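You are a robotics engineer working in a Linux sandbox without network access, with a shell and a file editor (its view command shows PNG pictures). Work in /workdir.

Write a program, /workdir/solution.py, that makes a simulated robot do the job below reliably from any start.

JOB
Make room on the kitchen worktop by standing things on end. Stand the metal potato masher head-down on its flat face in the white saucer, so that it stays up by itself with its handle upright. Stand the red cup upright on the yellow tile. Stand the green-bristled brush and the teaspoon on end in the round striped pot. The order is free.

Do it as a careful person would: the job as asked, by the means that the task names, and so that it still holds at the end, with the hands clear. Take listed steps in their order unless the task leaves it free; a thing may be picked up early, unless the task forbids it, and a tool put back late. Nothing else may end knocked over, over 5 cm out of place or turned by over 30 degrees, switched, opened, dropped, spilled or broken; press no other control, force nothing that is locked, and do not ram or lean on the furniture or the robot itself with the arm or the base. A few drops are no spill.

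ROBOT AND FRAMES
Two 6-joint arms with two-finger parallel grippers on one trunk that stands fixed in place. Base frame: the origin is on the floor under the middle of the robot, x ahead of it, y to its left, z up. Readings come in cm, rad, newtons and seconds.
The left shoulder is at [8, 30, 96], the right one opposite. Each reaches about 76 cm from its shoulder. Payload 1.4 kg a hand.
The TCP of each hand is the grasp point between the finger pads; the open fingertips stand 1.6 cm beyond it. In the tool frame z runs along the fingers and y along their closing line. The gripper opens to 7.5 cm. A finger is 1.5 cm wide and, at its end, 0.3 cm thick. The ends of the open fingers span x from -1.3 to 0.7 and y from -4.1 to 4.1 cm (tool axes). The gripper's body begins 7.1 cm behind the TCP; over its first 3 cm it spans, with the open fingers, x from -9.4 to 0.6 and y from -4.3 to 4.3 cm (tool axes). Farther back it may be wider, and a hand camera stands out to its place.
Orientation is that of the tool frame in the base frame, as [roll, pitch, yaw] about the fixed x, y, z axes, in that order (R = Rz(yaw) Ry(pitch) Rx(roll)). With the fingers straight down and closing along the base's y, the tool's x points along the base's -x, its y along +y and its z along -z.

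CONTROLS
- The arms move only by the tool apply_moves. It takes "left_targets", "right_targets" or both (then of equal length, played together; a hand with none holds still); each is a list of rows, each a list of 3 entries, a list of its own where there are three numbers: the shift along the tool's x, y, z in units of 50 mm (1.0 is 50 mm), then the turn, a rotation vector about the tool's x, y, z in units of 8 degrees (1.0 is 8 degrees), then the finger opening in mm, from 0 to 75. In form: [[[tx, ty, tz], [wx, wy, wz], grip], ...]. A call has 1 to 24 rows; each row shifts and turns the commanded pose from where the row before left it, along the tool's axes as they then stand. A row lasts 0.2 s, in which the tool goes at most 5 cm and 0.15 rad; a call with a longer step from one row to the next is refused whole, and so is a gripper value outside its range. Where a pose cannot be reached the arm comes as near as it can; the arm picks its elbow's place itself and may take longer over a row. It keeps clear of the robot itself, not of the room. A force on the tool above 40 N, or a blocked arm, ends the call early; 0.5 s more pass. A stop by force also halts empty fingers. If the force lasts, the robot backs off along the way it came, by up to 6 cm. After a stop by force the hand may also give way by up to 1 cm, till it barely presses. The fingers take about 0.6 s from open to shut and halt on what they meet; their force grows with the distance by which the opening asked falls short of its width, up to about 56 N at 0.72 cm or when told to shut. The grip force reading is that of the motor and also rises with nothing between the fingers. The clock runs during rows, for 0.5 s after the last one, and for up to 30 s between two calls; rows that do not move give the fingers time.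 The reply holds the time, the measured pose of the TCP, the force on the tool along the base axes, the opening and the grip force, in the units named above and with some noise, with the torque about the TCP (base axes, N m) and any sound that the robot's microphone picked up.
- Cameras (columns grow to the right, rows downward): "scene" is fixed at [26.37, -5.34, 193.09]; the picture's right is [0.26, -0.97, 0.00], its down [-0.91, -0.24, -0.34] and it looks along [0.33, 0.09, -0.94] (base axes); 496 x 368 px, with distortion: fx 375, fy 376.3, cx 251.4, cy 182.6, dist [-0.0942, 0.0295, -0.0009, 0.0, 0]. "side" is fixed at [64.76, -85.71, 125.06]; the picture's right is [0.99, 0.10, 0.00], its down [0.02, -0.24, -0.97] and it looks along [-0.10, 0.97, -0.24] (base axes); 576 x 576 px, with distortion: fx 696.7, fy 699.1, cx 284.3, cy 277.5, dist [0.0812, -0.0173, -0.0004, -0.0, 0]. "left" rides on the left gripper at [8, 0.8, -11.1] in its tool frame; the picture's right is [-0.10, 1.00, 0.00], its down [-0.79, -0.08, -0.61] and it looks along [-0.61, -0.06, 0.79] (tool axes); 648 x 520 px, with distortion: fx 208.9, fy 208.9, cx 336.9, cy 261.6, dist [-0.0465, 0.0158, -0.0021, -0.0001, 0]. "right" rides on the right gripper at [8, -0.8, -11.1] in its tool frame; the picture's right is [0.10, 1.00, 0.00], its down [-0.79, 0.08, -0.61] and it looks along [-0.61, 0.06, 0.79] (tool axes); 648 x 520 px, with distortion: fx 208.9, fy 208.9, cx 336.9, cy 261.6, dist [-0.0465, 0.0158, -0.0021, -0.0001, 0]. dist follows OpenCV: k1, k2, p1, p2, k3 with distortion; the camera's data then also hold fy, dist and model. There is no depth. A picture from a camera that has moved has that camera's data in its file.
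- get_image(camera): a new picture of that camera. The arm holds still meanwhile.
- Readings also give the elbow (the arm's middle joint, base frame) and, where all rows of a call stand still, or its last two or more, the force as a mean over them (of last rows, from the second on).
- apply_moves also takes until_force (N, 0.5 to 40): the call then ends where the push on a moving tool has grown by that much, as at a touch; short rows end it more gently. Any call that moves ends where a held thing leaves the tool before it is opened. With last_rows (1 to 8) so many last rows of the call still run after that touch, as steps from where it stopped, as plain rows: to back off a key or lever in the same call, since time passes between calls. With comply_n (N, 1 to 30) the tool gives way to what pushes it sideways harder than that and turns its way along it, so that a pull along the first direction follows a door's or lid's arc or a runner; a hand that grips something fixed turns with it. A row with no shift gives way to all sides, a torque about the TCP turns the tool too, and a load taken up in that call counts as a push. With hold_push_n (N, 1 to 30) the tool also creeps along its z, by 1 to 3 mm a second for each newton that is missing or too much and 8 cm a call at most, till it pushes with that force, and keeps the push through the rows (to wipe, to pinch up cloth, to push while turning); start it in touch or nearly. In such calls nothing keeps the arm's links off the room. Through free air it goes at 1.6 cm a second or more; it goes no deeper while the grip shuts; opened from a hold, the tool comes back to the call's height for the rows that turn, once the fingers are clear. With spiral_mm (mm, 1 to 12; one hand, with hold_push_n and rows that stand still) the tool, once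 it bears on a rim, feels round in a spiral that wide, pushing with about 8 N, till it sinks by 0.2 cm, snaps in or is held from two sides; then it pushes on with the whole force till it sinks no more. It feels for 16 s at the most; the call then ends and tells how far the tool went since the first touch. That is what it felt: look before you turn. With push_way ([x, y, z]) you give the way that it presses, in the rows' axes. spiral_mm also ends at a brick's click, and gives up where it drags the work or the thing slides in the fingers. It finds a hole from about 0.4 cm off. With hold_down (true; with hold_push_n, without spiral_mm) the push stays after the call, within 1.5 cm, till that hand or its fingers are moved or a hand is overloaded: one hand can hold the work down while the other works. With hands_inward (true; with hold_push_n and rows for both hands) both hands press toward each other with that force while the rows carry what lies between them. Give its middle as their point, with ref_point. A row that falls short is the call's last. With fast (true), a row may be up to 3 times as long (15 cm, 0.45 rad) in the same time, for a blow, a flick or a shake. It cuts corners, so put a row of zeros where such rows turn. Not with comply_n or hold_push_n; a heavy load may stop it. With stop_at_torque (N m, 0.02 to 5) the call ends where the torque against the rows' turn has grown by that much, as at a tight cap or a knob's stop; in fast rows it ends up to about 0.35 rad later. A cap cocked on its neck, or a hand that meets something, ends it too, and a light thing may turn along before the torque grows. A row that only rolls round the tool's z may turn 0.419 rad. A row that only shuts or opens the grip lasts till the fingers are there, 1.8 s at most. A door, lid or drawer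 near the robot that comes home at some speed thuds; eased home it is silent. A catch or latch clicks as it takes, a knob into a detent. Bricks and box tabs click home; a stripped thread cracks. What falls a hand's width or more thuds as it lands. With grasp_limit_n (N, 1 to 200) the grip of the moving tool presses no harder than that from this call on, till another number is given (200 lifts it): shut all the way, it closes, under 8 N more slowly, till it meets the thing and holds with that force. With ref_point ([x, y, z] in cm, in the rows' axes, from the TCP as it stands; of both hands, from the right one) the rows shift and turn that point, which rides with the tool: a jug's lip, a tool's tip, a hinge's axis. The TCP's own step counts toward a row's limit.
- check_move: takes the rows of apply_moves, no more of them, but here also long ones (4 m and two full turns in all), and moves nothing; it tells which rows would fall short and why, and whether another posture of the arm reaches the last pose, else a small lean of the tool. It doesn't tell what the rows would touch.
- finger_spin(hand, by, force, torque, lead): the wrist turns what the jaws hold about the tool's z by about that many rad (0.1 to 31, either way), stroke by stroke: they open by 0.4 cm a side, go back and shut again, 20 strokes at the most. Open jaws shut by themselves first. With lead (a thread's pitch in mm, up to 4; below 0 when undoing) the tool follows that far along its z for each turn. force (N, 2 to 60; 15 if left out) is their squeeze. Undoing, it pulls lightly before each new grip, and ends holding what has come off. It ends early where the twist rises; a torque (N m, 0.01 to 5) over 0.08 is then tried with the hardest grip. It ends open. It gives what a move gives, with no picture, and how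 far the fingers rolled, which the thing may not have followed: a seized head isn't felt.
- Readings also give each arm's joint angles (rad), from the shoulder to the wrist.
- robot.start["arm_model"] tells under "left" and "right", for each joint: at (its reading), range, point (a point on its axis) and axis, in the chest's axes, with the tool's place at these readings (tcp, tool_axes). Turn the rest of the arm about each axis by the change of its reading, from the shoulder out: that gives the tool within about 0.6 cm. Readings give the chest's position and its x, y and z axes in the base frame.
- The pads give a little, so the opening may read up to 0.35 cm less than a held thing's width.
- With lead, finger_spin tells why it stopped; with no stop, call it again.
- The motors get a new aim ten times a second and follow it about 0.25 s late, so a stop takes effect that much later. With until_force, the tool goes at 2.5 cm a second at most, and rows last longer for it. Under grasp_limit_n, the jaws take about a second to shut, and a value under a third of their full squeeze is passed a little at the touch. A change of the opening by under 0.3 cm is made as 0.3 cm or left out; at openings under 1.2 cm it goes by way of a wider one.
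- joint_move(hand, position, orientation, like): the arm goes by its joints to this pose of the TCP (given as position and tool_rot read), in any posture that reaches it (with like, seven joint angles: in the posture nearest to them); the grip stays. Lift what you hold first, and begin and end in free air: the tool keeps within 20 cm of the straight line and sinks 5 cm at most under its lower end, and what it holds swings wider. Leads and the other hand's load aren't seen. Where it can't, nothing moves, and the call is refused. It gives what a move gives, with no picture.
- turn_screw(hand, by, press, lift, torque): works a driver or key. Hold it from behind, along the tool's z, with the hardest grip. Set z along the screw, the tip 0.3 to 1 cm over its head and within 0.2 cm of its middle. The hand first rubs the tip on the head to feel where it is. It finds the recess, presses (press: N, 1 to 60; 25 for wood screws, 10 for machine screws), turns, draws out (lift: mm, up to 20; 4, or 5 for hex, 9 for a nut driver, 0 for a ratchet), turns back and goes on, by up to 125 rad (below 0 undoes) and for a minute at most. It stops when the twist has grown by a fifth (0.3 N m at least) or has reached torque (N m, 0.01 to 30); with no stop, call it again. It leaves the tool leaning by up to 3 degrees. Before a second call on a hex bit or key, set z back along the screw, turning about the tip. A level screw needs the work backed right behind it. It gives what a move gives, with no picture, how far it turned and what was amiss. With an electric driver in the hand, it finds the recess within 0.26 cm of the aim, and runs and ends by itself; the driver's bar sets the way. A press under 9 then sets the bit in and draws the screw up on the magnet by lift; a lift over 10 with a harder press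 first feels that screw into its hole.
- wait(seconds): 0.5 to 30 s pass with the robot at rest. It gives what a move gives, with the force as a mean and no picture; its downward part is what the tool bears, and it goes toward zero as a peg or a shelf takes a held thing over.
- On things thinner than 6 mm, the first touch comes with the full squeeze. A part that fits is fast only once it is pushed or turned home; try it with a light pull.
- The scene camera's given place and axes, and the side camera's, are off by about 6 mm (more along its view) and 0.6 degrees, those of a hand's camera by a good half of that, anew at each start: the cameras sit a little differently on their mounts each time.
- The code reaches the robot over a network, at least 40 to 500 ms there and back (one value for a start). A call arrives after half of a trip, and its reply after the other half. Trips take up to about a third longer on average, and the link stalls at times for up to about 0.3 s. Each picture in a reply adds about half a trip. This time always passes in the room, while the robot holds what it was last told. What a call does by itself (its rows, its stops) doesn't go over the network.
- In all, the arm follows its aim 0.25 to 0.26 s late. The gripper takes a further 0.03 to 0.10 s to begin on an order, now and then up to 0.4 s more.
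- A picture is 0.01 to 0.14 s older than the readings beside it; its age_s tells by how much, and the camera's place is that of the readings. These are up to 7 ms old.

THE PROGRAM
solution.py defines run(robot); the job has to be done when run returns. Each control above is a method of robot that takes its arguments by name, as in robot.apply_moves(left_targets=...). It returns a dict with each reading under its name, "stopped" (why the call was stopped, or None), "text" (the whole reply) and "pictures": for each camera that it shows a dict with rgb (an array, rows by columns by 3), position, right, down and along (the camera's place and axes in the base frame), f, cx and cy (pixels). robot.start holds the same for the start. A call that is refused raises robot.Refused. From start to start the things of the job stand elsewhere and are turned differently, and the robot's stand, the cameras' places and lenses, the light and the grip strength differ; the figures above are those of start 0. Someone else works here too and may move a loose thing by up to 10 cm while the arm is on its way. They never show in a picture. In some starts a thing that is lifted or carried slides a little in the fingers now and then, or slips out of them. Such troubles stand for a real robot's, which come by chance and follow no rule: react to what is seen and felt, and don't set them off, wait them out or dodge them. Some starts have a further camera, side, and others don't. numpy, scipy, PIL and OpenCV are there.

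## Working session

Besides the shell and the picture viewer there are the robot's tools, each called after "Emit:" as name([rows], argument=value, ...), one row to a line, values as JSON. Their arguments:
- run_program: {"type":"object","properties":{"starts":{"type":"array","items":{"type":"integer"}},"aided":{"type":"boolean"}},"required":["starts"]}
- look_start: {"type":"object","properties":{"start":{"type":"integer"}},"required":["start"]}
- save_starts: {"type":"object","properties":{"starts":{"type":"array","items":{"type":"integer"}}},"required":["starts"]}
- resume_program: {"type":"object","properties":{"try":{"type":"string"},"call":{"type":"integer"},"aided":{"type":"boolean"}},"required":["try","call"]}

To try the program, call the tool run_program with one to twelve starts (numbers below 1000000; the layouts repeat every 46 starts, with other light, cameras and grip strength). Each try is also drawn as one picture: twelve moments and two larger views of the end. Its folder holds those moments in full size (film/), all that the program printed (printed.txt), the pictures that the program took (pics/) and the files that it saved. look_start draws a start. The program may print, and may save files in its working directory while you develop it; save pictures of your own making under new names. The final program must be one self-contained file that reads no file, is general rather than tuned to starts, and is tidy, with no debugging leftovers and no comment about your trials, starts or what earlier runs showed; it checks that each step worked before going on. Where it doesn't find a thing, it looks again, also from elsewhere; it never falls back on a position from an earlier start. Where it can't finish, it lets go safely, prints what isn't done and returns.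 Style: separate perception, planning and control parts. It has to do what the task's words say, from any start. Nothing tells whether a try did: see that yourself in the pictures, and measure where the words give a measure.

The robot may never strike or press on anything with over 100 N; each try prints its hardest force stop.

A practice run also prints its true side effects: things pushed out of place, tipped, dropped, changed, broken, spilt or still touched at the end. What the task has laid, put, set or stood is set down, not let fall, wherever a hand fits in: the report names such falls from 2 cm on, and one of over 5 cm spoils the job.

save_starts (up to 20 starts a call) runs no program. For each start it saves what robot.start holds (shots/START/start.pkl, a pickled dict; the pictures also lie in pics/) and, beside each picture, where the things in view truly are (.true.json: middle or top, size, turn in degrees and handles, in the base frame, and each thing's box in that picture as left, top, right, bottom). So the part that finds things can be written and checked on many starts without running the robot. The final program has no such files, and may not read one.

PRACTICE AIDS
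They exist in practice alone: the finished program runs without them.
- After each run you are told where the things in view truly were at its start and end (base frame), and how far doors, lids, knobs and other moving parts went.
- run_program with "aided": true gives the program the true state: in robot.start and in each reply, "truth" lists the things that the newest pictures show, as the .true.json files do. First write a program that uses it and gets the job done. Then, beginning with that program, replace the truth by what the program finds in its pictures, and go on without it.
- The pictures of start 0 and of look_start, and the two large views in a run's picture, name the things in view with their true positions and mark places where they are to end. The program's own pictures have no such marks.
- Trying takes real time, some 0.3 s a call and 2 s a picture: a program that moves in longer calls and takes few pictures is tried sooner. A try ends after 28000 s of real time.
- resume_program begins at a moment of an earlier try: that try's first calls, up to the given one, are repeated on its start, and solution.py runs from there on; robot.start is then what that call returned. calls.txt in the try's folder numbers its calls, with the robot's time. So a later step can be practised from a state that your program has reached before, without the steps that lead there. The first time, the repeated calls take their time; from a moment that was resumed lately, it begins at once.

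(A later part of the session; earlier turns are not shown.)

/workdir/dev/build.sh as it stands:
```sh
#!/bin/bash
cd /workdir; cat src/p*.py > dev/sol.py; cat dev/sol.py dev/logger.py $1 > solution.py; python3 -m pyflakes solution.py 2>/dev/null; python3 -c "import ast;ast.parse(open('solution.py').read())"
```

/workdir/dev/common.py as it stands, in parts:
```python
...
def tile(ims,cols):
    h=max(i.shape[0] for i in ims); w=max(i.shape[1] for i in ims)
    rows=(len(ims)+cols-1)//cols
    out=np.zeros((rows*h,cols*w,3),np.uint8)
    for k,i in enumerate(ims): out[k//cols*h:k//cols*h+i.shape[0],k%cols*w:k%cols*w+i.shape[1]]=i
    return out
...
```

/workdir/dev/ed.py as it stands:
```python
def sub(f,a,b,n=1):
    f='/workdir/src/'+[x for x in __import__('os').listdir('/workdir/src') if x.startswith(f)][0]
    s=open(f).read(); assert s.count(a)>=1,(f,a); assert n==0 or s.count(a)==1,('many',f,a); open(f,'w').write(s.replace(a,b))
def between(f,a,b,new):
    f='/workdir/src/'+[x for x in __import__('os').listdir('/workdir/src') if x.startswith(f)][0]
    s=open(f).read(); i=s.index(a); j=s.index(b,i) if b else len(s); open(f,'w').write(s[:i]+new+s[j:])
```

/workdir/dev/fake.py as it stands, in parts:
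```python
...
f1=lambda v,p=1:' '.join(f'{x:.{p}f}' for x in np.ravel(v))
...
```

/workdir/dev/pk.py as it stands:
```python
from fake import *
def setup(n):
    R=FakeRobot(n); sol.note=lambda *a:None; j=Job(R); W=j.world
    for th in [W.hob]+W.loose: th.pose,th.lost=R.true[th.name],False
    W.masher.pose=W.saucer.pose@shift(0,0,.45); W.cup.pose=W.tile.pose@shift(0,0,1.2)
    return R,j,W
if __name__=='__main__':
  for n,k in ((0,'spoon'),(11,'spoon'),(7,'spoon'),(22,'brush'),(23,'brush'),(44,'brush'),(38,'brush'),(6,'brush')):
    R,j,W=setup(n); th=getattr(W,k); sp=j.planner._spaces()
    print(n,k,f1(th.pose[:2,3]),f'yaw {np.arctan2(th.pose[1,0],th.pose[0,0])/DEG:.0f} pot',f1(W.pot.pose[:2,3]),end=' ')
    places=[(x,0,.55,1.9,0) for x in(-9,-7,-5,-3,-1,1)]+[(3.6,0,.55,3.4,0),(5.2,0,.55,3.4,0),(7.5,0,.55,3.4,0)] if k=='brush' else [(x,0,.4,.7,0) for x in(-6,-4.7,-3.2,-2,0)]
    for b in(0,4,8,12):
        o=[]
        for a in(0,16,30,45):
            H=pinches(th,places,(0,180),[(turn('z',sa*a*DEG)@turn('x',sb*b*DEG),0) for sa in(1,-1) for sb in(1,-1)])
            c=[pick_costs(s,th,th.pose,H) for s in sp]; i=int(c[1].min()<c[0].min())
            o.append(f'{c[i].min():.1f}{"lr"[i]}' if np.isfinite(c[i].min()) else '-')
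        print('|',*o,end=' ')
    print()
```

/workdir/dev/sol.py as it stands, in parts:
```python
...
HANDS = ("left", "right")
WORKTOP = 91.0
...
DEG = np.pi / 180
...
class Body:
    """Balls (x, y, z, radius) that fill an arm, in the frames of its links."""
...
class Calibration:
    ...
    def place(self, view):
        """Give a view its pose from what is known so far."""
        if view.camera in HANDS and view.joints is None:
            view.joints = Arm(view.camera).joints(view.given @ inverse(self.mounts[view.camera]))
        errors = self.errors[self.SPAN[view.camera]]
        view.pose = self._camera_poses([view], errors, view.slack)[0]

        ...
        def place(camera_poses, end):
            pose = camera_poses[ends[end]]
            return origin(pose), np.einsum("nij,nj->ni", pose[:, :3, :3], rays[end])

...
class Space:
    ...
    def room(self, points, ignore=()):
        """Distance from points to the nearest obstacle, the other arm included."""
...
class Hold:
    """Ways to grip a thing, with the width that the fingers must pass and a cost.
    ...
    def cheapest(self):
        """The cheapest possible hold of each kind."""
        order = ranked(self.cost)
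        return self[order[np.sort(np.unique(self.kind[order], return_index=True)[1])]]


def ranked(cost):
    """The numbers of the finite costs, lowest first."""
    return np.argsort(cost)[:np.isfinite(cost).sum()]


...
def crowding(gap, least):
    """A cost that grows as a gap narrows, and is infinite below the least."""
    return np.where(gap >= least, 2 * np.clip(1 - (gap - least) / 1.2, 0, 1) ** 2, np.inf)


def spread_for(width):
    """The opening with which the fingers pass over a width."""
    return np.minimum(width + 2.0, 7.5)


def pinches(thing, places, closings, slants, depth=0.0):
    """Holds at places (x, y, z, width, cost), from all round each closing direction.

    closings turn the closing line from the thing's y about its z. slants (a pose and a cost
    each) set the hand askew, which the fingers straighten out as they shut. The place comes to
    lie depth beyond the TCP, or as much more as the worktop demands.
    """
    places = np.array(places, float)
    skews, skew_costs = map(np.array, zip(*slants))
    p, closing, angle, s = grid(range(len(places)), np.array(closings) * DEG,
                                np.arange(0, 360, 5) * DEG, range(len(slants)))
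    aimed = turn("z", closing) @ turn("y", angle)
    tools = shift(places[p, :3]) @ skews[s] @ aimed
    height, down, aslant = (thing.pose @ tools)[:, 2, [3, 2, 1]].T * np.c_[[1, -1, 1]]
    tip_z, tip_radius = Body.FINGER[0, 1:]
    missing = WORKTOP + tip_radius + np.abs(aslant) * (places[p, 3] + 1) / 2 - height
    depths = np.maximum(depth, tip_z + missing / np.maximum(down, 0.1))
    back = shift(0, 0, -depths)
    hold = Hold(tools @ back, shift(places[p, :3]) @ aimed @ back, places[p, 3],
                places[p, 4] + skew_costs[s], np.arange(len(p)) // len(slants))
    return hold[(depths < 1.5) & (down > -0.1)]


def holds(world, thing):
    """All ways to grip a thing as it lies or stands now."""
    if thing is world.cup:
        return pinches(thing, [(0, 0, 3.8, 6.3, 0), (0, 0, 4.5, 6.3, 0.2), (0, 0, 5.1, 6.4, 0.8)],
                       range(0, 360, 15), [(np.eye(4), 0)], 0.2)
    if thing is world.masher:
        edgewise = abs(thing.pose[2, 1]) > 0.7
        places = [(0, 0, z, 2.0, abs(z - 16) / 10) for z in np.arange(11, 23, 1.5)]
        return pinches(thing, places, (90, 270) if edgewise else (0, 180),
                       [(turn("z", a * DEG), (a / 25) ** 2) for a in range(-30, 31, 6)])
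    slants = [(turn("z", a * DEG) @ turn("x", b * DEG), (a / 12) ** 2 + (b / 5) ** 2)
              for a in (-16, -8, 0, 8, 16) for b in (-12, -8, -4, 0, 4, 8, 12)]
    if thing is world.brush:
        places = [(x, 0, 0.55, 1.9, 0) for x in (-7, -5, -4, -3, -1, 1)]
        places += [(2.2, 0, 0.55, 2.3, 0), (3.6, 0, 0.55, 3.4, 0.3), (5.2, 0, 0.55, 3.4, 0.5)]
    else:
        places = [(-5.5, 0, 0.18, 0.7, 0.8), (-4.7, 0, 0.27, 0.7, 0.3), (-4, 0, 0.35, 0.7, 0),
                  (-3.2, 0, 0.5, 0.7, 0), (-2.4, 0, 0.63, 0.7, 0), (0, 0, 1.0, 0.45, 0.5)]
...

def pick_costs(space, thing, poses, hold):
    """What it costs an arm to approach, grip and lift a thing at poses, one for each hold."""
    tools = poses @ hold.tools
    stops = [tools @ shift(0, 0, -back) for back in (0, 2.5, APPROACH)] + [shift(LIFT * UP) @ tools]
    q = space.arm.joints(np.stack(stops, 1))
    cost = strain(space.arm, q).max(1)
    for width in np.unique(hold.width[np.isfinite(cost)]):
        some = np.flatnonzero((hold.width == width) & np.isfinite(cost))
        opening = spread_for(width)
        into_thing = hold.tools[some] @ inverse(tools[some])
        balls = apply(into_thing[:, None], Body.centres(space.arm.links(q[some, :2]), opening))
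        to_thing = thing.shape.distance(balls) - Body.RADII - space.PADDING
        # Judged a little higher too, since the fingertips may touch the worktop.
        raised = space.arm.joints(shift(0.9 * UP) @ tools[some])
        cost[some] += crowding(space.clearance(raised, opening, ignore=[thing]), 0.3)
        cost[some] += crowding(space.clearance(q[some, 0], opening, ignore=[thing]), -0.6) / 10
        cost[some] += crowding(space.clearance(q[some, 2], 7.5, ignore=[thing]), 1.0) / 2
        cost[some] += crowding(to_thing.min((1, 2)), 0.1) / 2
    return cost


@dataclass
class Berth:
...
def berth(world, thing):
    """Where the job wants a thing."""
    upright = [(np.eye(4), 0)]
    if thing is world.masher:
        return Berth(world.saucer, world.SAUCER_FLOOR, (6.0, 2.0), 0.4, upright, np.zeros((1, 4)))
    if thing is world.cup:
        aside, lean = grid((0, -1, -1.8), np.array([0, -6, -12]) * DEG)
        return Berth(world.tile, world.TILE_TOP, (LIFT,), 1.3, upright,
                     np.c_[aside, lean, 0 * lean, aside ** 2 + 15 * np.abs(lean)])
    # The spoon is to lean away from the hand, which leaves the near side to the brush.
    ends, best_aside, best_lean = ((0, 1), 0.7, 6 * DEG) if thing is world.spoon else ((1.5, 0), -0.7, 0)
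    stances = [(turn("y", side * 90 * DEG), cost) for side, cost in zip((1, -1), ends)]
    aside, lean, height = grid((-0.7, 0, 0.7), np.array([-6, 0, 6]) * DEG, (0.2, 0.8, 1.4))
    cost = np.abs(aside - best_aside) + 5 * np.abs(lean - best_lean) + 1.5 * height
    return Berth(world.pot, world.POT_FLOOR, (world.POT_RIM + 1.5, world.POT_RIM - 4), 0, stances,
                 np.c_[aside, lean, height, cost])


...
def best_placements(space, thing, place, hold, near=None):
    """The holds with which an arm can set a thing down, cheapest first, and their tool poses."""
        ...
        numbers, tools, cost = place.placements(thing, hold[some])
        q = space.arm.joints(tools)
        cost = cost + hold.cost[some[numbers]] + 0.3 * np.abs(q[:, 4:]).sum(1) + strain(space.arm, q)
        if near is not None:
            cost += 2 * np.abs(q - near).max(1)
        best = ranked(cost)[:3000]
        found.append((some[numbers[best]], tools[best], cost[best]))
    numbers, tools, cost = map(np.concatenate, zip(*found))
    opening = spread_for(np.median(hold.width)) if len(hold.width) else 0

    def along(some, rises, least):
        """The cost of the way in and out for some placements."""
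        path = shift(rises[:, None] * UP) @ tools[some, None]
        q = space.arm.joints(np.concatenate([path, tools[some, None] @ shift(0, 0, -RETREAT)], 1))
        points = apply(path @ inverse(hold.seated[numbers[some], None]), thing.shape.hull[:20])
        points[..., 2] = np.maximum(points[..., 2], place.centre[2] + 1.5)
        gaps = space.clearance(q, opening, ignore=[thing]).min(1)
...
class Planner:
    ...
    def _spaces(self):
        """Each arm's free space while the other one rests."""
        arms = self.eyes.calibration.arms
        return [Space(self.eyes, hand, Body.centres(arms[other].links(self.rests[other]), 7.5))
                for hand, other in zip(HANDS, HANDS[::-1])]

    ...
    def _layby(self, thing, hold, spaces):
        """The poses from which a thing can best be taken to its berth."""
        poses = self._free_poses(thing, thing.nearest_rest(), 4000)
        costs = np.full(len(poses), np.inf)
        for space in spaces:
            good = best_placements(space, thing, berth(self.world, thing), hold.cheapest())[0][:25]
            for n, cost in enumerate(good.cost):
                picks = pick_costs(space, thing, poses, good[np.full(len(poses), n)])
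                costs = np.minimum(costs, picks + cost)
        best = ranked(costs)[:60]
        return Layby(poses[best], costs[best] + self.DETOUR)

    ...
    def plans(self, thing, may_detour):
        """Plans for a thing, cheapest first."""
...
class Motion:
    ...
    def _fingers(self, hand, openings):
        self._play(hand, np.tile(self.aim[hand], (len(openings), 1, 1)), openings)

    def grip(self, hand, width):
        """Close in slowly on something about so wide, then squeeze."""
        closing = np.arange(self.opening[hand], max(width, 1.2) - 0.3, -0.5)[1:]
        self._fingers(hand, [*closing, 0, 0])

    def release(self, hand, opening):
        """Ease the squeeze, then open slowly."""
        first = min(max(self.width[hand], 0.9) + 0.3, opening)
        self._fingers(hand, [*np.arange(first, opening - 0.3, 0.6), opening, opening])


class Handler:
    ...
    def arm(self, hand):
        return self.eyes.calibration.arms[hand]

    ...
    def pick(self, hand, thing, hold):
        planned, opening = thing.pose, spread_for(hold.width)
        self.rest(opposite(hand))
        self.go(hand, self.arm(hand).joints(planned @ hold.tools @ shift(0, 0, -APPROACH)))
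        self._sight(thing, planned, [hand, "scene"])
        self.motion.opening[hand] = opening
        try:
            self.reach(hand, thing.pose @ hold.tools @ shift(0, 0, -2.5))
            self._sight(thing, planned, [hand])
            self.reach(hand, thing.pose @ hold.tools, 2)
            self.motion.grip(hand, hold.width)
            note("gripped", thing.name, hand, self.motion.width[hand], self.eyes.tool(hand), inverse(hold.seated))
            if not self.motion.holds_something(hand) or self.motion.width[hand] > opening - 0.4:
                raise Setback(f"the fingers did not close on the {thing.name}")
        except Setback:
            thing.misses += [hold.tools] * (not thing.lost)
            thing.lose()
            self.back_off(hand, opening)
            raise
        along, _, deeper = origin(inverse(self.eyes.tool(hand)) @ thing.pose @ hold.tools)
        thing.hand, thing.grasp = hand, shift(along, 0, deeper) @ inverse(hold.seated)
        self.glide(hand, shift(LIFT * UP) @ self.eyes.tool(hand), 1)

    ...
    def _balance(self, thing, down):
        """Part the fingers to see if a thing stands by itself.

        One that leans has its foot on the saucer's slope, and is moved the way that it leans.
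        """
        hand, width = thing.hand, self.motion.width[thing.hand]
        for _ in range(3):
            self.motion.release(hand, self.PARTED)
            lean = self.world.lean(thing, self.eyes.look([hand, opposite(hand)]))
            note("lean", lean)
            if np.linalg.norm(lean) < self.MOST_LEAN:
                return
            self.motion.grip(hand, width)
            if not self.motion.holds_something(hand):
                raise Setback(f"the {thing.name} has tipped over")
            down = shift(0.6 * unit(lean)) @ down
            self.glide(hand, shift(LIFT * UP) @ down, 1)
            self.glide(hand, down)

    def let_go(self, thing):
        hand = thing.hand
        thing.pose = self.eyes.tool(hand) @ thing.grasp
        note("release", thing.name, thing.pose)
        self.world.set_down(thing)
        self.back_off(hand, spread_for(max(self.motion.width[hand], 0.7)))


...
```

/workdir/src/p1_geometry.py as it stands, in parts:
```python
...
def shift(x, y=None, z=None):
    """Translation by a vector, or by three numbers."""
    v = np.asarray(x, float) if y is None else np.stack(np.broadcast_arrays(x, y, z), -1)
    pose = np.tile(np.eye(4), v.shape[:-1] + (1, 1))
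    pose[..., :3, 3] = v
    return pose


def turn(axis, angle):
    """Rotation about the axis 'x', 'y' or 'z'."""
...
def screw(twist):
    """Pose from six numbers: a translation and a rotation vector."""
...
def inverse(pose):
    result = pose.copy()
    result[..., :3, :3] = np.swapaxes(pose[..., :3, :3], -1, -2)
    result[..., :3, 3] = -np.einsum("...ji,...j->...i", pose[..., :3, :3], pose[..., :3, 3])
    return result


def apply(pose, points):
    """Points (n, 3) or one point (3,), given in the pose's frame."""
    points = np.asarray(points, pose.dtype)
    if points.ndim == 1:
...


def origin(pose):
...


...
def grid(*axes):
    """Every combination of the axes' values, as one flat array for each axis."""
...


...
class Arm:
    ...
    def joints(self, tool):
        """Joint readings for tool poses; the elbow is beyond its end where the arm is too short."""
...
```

```bash
cd /workdir/dev; export OMP_NUM_THREADS=1 OPENBLAS_NUM_THREADS=1; cat > e.py <<'E'
from ed import *
between('p7','def pinches(','def pick_costs','''def pinches(thing, places, closings, slants, depth=0.0):
    """Holds at places (x, y, z, width, cost), from all round each closing direction.

    closings turn the closing line from the thing's y about its z. slants (degrees about its z,
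    about its x, and a cost) set the hand askew, which the fingers straighten out as they shut.
    The place comes to lie depth beyond the TCP, or as much more as the worktop demands.
    """
    places, slants = np.array(places, float), np.array(slants) * (DEG, DEG, 1)
    p, closing, angle, s = grid(range(len(places)), np.array(closings) * DEG,
                                np.arange(0, 360, 5) * DEG, range(len(slants)))
    swing, dip, slant_cost = slants[s].T
    width = np.ceil(4 * (places[p, 3] + 1.5 * np.abs(np.sin(swing))) / np.cos(swing)) / 4
    aimed = turn("z", closing) @ turn("y", angle)
    tools = shift(places[p, :3]) @ turn("z", swing) @ turn("x", dip) @ aimed
    height, down, aslant = (thing.pose @ tools)[:, 2, [3, 2, 1]].T * np.c_[[1, -1, 1]]
    tip_z, tip_radius = Body.FINGER[0, 1:]
    missing = WORKTOP + tip_radius + np.abs(aslant) * (width + 1) / 2 - height
    depths = np.maximum(depth, tip_z + missing / np.maximum(down, 0.1))
    back = shift(0, 0, -depths)
    hold = Hold(tools @ back, shift(places[p, :3]) @ aimed @ back, width,
                places[p, 4] + slant_cost, np.arange(len(p)) // len(slants))
    return hold[(depths < 1.5) & (down > -0.1)]


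def holds(world, thing):
    """All ways to grip a thing as it lies or stands now."""
    if thing is world.cup:
        return pinches(thing, [(0, 0, 3.8, 6.2, 0), (0, 0, 4.5, 6.2, 0.2), (0, 0, 5.1, 6.4, 0.8)],
                       range(0, 360, 15), [(0, 0, 0)], 0.2)
    slants = [(swing, dip, (swing / 18) ** 2 + (dip / 4.5) ** 2)
              for swing in range(-40, 41, 10) for dip in (-8, -4, 0, 4, 8)]
    if thing is world.masher:
        places = [(0, 0, z, 1.6, abs(z - 16) / 10) for z in np.arange(11, 23, 1.5)]
        if thing.pose[2, 2] > 0.7:
            return pinches(thing, places, (0, 180), [(a, 0, (a / 25) ** 2) for a in range(-30, 31, 6)])
        return pinches(thing, places, (90, 270) if abs(thing.pose[2, 1]) > 0.7 else (0, 180), slants)
    if thing is world.brush:
        places = [(x, 0, 0.55, 1.9, 0) for x in (-7, -5, -4, -3, -1, 1)]
        places += [(2.2, 0, 0.55, 2.3, 0), (3.6, 0, 0.55, 3.4, 0.3), (5.2, 0, 0.55, 3.4, 0.5)]
    else:
        places = [(-5.5, 0, 0.18, 0.7, 0.8), (-4.7, 0, 0.27, 0.7, 0.3), (-4, 0, 0.35, 0.7, 0),
                  (-3.2, 0, 0.5, 0.7, 0), (-2.4, 0, 0.63, 0.7, 0), (0, 0, 1.0, 0.45, 0.5)]
    return pinches(thing, places, (0, 180), slants)


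''')
sub('p7','''        cost[some] += crowding(to_thing.min((1, 2)), 0.1) / 2
''','''        cost[some] += crowding(to_thing.min((1, 2)), 0.1) / 2
        swung = apply(tools[some] @ inverse(hold.seated[some]), thing.shape.hull[:12])
        swung[..., 2] = np.maximum(swung[..., 2], WORKTOP + 2)
        cost[some] += crowding(space.room(swung, ignore=[thing]).min(1), -0.5)
''')
sub('p7','spread_for(np.median(hold.width)) if len(hold.width) else 0','spread_for(hold.width.min(initial=7.5))')
sub('p7','ranked(costs)[:60]','ranked(costs)[:250]')
between('p8','    def grip(self','    def release','''    def grip(self, hand):
        """Close in slowly, then squeeze."""
        self._fingers(hand, [*np.arange(self.opening[hand], 0.9, -0.5)[1:], 0, 0])

''')
sub('p8','self.motion.grip(hand, hold.width)','self.motion.grip(hand)')
sub('p8','self.motion.grip(hand, width)','self.motion.grip(hand)')
sub('p8','hand, width = thing.hand, self.motion.width[thing.hand]','hand = thing.hand')
E
python3 e.py; grep -n "def pinches" -A12 ../src/p7* | head -3
```

```text
192:def pinches(thing, places, closings, slants, depth=0.0):
193-    """Holds at places (x, y, z, width, cost), from all round each closing direction.
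194-
```

```bash
cd /workdir/dev; export OMP_NUM_THREADS=1 OPENBLAS_NUM_THREADS=1; cat > e.py <<'E'
from ed import *
sub('p7','''    closings turn the closing line from the thing's y about its z. slants (degrees about its z,
    about its x, and a cost) set the hand askew, which the fingers straighten out as they shut.
''','''    closings turn the closing line from the thing's y about its z. slants (a level swing and a dip
    in degrees, and a cost) set that line askew, which the fingers straighten out as they shut.
''')
sub('p7','''    tools = shift(places[p, :3]) @ turn("z", swing) @ turn("x", dip) @ aimed
''','''    up = thing.pose[2, :3]
    turns = swing[:, None] * up, dip[:, None] * np.cross(aimed[:, :3, 1], up)
    tools = (screw(np.c_[places[p, :3], turns[0]]) @ screw(np.c_[0 * turns[1], turns[1]])) @ aimed
''')
E
python3 e.py && bash build.sh; cat > fk.sh <<'E'
#!/bin/bash
export OMP_NUM_THREADS=1 OPENBLAS_NUM_THREADS=1
(python3 fake.py "range(0,23)" $1 > a.txt 2>&1 & python3 fake.py "range(23,46)" $1 > b.txt 2>&1; wait)
cat a.txt b.txt | sed -E 's/move ([0-9]+)s calls [0-9]+ pics [0-9]+ cpu ([0-9]+) gap/\1 c\2/; s/ mas:l1\.[0-9]//; s/ cup:r[01]\.[0-9]//; s/ OK//; s/tea:/t/g; s/bru:/b/g; s/@[0-9]+//' | cut -c1-200 | paste -sd'|' | fold -w 4000
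E
bash fk.sh
```

```text
0 306 c6 -0.9r tr10.3> tr3.7 bl6.5|1 285 c6 -0.3l cup:l8.7 cup:l8.6 tl7.4 bl4.7|2 314 c6 0.6l tl6.3> tr2.5 bl6.0> bl2.9|3 267 c4 0.3l tl5.7 bl3.4|4 298 c5 0.8l tl2.8 bl6.7> bl1.7|5 257 c3 0.1l tl4.3 bl2.9|6 297 c5 1.0l tl2.3 bl8.1> bl2.9|7 288 c5 0.8l tr7.7> tl2.9 bl4.6|8 253 c3 0.8l tl3.3 bl2.2|9 247 c3 0.3l tl4.0 bl4.1|10 260 c3 -0.1l tl4.8 bl1.9|11 272 c5 -0.1l tl9.0> tr2.9 bl3.8|12 254 c3 0.3l tl3.4 bl4.7|13 259 c3 0.7l tl2.8 bl3.8|14 250 c4 0.3l tl4.3 bl5.3|15 253 c3 0.5l tl3.6 bl2.4|16 251 c3 0.8l tl3.2 bl4.2|17 249 c3 0.5l tl4.4 br2.4|18 253 c3 0.3l tl4.4 bl3.9|19 268 c3 0.6l tl4.9 bl4.3|20 253 c3 0.1l tl3.3 bl4.1|21 296 c5 0.4l tr7.4> tl2.6 bl3.6|22 298 c5 0.2l tl4.9 bl9.2> bl1.5|MB 562|23 255 c4 0.6l tl4.4 bl8.2|24 250 c3 0.3l tl2.6 bl3.1|25 268 c4 -0.0l tl2.6 bl5.7|26 249 c3 -0.2l tl3.2 bl4.7|27 252 c3 0.9l tl2.8 bl1.7|28 316 c5 0.0r tr8.2> tr2.3 bl3.7|29 305 c5 0.8l tr7.8> tr2.4 bl1.6|30 269 c4 0.1l tl5.4 bl4.1|31 293 c5 0.8l tl2.3 bl6.3> bl2.9|32 246 c3 0.3l tl2.6 bl3.1|33 283 c5 0.6l tl3.4 bl5.4> bl1.5|34 268 c3 -0.3l tl3.5 bl2.4|35 262 c4 0.3l tl3.8 bl5.6|36 256 c3 -0.2r tl2.5 bl2.2|37 255 c3 0.2r tl3.5 bl1.7|38 263 c4 -0.2l tl4.7 bl6.7|39 246 c3 0.2l tl3.7 bl3.5|40 254 c3 0.3l tl3.5 bl3.4|41 258 c3 0.7l tl3.3 bl4.5|42 249 c4 0.1l tl6.0 bl3.5|43 261 c3 0.7l tl5.3 bl4.8|44 259 c5 0.6r cup:r7.7 tl3.5 bl8.1|45 269 c3 0.5l tl2.8 bl4.1|MB 546
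```

```bash
cd /workdir/dev; export OMP_NUM_THREADS=1 OPENBLAS_NUM_THREADS=1; cat > t.py <<'E'
from pk import *
import tracemalloc
for n in (1,44,42,6):
    R,j,W=setup(n); W.cup.pose=R.true['cup']; th=W.cup
    print(n,'cup',f1(th.pose[:2,3]),'tile',f1(W.tile.pose[:2,3]),'pot',f1(W.pot.pose[:2,3]))
    H=holds(W,th)
    for s in j.planner._spaces():
        c=pick_costs(s,th,th.pose,H); g,t=best_placements(s,th,berth(W,th),H.cheapest())
        if len(t):
            P=t[0]@inverse(g.seated[0]); print('  ',s.hand,'pick',f1(c.min()),'place',f1(g.cost[0]),'q',f1(s.arm.joints(t[0]),2),'off',f1(origin(P)-origin(W.tile.pose)),'lean',f1(np.arccos(P[2,2])/DEG),'toolz',f1(t[0][:3,2],2))
        else: print('  ',s.hand,'pick',f1(c.min()),'no place')
tracemalloc.start()
R,j,W=setup(22); print(tracemalloc.get_traced_memory()[1]>>20); tracemalloc.reset_peak()
H=holds(W,W.brush); print(len(H.cost),[x>>20 for x in tracemalloc.get_traced_memory()]); tracemalloc.reset_peak()
s=j.planner._spaces()[0]; c=pick_costs(s,W.brush,W.brush.pose,H); print([x>>20 for x in tracemalloc.get_traced_memory()]); tracemalloc.reset_peak()
R,j,W=setup(4);H=holds(W,W.spoon);s=j.planner._spaces()[0]; tracemalloc.reset_peak(); c=pick_costs(s,W.spoon,W.spoon.pose,H); print(np.isfinite(c).sum(),[x>>20 for x in tracemalloc.get_traced_memory()]); tracemalloc.reset_peak()
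j.planner.plans(W.brush,True); print([x>>20 for x in tracemalloc.get_traced_memory()])
E
python3 t.py
```

```text
1 cup 55.1 -15.4 tile 74.1 6.0 pot 47.8 3.4
   left pick 0.8 no place
   right pick 0.4 no place
44 cup 51.6 -30.9 tile 73.9 -7.6 pot 47.8 -11.6
   left pick inf no place
   right pick 0.4 no place
42 cup 64.7 -20.0 tile 61.0 -5.0 pot 47.8 -1.6
   left pick inf no place
   right pick 0.3 place 0.4 q 0.29 0.82 0.97 0.54 -0.60 -0.49 off 0.3 -0.2 1.2 lean 0.0 toolz 0.41 0.71 -0.57
6 cup 57.7 -20.9 tile 66.6 -9.5 pot 47.8 -1.6
   left pick inf no place
   right pick 0.4 place 0.0 q 0.33 0.83 1.00 0.36 -0.02 -0.01 off -0.1 0.4 1.2 lean 0.0 toolz 0.77 0.28 -0.57
37
24294 [25, 70]
[25, 87]
2598 [22, 56]
[22, 91]
```

```bash
cd /workdir/dev; export OMP_NUM_THREADS=1 OPENBLAS_NUM_THREADS=1; cat > e.py <<'E'
from ed import *
between('p6','''        base, reach = (self.saucer, 1.6)''','''    def follow_grasp''','''        base, reach = (self.saucer, 1.5) if thing is self.masher else (self.tile, 2.8)
        aside = np.abs(apply(inverse(base.pose), origin(thing.pose))[:2]).max()
        return bool(not base.lost and thing.pose[2, 2] > 0.99 and aside < reach)

''')
E
python3 e.py; grep -n "def in_place" -A12 ../src/p6*; bash build.sh; python3 fake.py "(1,44)" | cut -c1-200
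```

```text
203:    def in_place(self, thing):
204-        """Whether a thing has been seen to stand where the job wants it."""
205-        if thing.lost or thing.hand:
206-            return False
207-        if thing in (self.spoon, self.brush):
208-            return thing.stowed
209-        base, reach = (self.saucer, 1.5) if thing is self.masher else (self.tile, 2.8)
210-        aside = np.abs(apply(inverse(base.pose), origin(thing.pose))[:2]).max()
211-        return bool(not base.lost and thing.pose[2, 2] > 0.99 and aside < reach)
212-
213-    def follow_grasp(self, thing, views, tool):
214-        """Measure how a held thing sits in the hand. It may have slid or turned between the pads."""
215-        fit = Fit([Sight(view, thing.shape, tool, self.screens(thing), False) for view in views])
1 OK move 285s calls 118 pics 65 cpu 6 gap -0.3l@190 mas:l1.5 cup:l8.7 cup:l8.6 tea:l7.4 bru:l4.7
44 OK move 259s calls 102 pics 57 cpu 5 gap 0.6r@148 mas:l1.6 cup:r7.7 tea:l3.5 bru:l8.1
MB 352
```

```bash
cd /workdir/dev; export OMP_NUM_THREADS=1 OPENBLAS_NUM_THREADS=1; cat > e.py <<'E'
from ed import *
between('p6','''        aside = np.abs(apply(inverse(base.pose)''','''    def follow_grasp''','''        if base.lost or thing.pose[2, 2] < 0.99:
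            return False
        return np.abs(apply(inverse(base.pose), origin(thing.pose))[:2]).max() < reach

''')
E
python3 e.py; bash build.sh; cat > t.py <<'E'
from pk import *
for n in (1,44):
    R,j,W=setup(n); W.cup.pose=R.true['cup']; th=W.cup
    P=j.planner.plans(th,True)
    for p in P[:2]+[p for p in P if p.place.base is None][:1]:
        s=j.planner._spaces()[HANDS.index(p.hand)]; H=Hold(*(np.array([v]) for v in vars(p.hold).values())); g,t=best_placements(s,th,p.place,H)
        Q=t[0]@inverse(g.seated[0]); print(n,p.hand,f1(p.hold.cost),p.place.base is None,'tcp',f1(origin(p.hold.tools)),'q',f1(s.arm.joints(t[0]),2),'off',f1(apply(inverse(W.tile.pose),origin(Q))),'lean',f1(np.arccos(Q[2,2])/DEG),'toolz',f1(t[0][:3,2],2))
E
python3 t.py; python3 fake.py "(1,)" 0 v | sed -n '52,66p' | paste -sd'|'
```

```text
1 left 8.7 False tcp 0.1 -0.1 5.2 q -0.34 1.02 0.73 0.24 0.01 0.00 off 0.1 1.7 1.4 lean 6.0 toolz 0.86 -0.31 -0.41
1 left 9.6 False tcp 0.2 -0.1 5.2 q -0.34 1.01 0.74 0.23 0.01 0.00 off 0.1 1.8 1.4 lean 6.0 toolz 0.86 -0.31 -0.41
44 right 7.7 False tcp 0.1 -0.1 5.2 q 0.26 0.99 0.79 0.20 -0.21 -0.09 off -0.8 0.7 1.6 lean 12.0 toolz 0.81 0.43 -0.39
44 right 7.8 False tcp 0.1 -0.1 5.2 q 0.27 1.00 0.78 0.21 -0.21 -0.09 off -0.7 0.6 1.7 lean 12.0 toolz 0.81 0.43 -0.39
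137 l 51.9 -18.4 99.3 0.0|139 l 52.0 -18.3 99.9 0.0|140 l 52.4 -18.2 98.4 0.0|142 l 52.4 -18.1 96.5 0.0|144 l 52.4 -18.1 96.5 75.0|146 l 49.0 -14.1 99.4 75.0|147 l 48.3 -13.5 100.1 75.0|150 l 50.8 -16.8 97.0 75.0|151 l 50.6 -17.0 96.7 75.0|153 l 52.2 -18.4 95.7 75.0|157 l 52.2 -18.4 95.7 0.0|158 l 52.2 -18.4 98.7 0.0|160 l 52.2 -18.4 98.4 0.0|163 l 43.0 -8.7 115.0 0.0|166 l 59.4 11.4 109.7 0.0
```

```bash
cd /workdir/dev; export OMP_NUM_THREADS=1 OPENBLAS_NUM_THREADS=1; cat > e.py <<'E'
from ed import *
sub('p7','grid((0, -1, -1.8), np.array([0, -6, -12]) * DEG)','grid((0, -0.8, -1.5, -2.1), np.arange(-12, 7, 3) * DEG)')
E
python3 e.py; bash build.sh; python3 fake.py "(1,44,42)" | cut -c1-200
```

```text
1 OK move 259s calls 104 pics 57 cpu 6 gap -0.0l@165 mas:l1.5 cup:l9.3 tea:l7.4 bru:l4.7
44 OK move 307s calls 126 pics 73 cpu 11 gap 0.3r@197 mas:l1.6 cup:r7.3 cup:r7.2 cup:r7.2 tea:l3.5 bru:l8.1
42 OK move 249s calls 100 pics 57 cpu 4 gap 0.1l@166 mas:l1.5 cup:r1.5 tea:l6.0 bru:l3.5
MB 368
```

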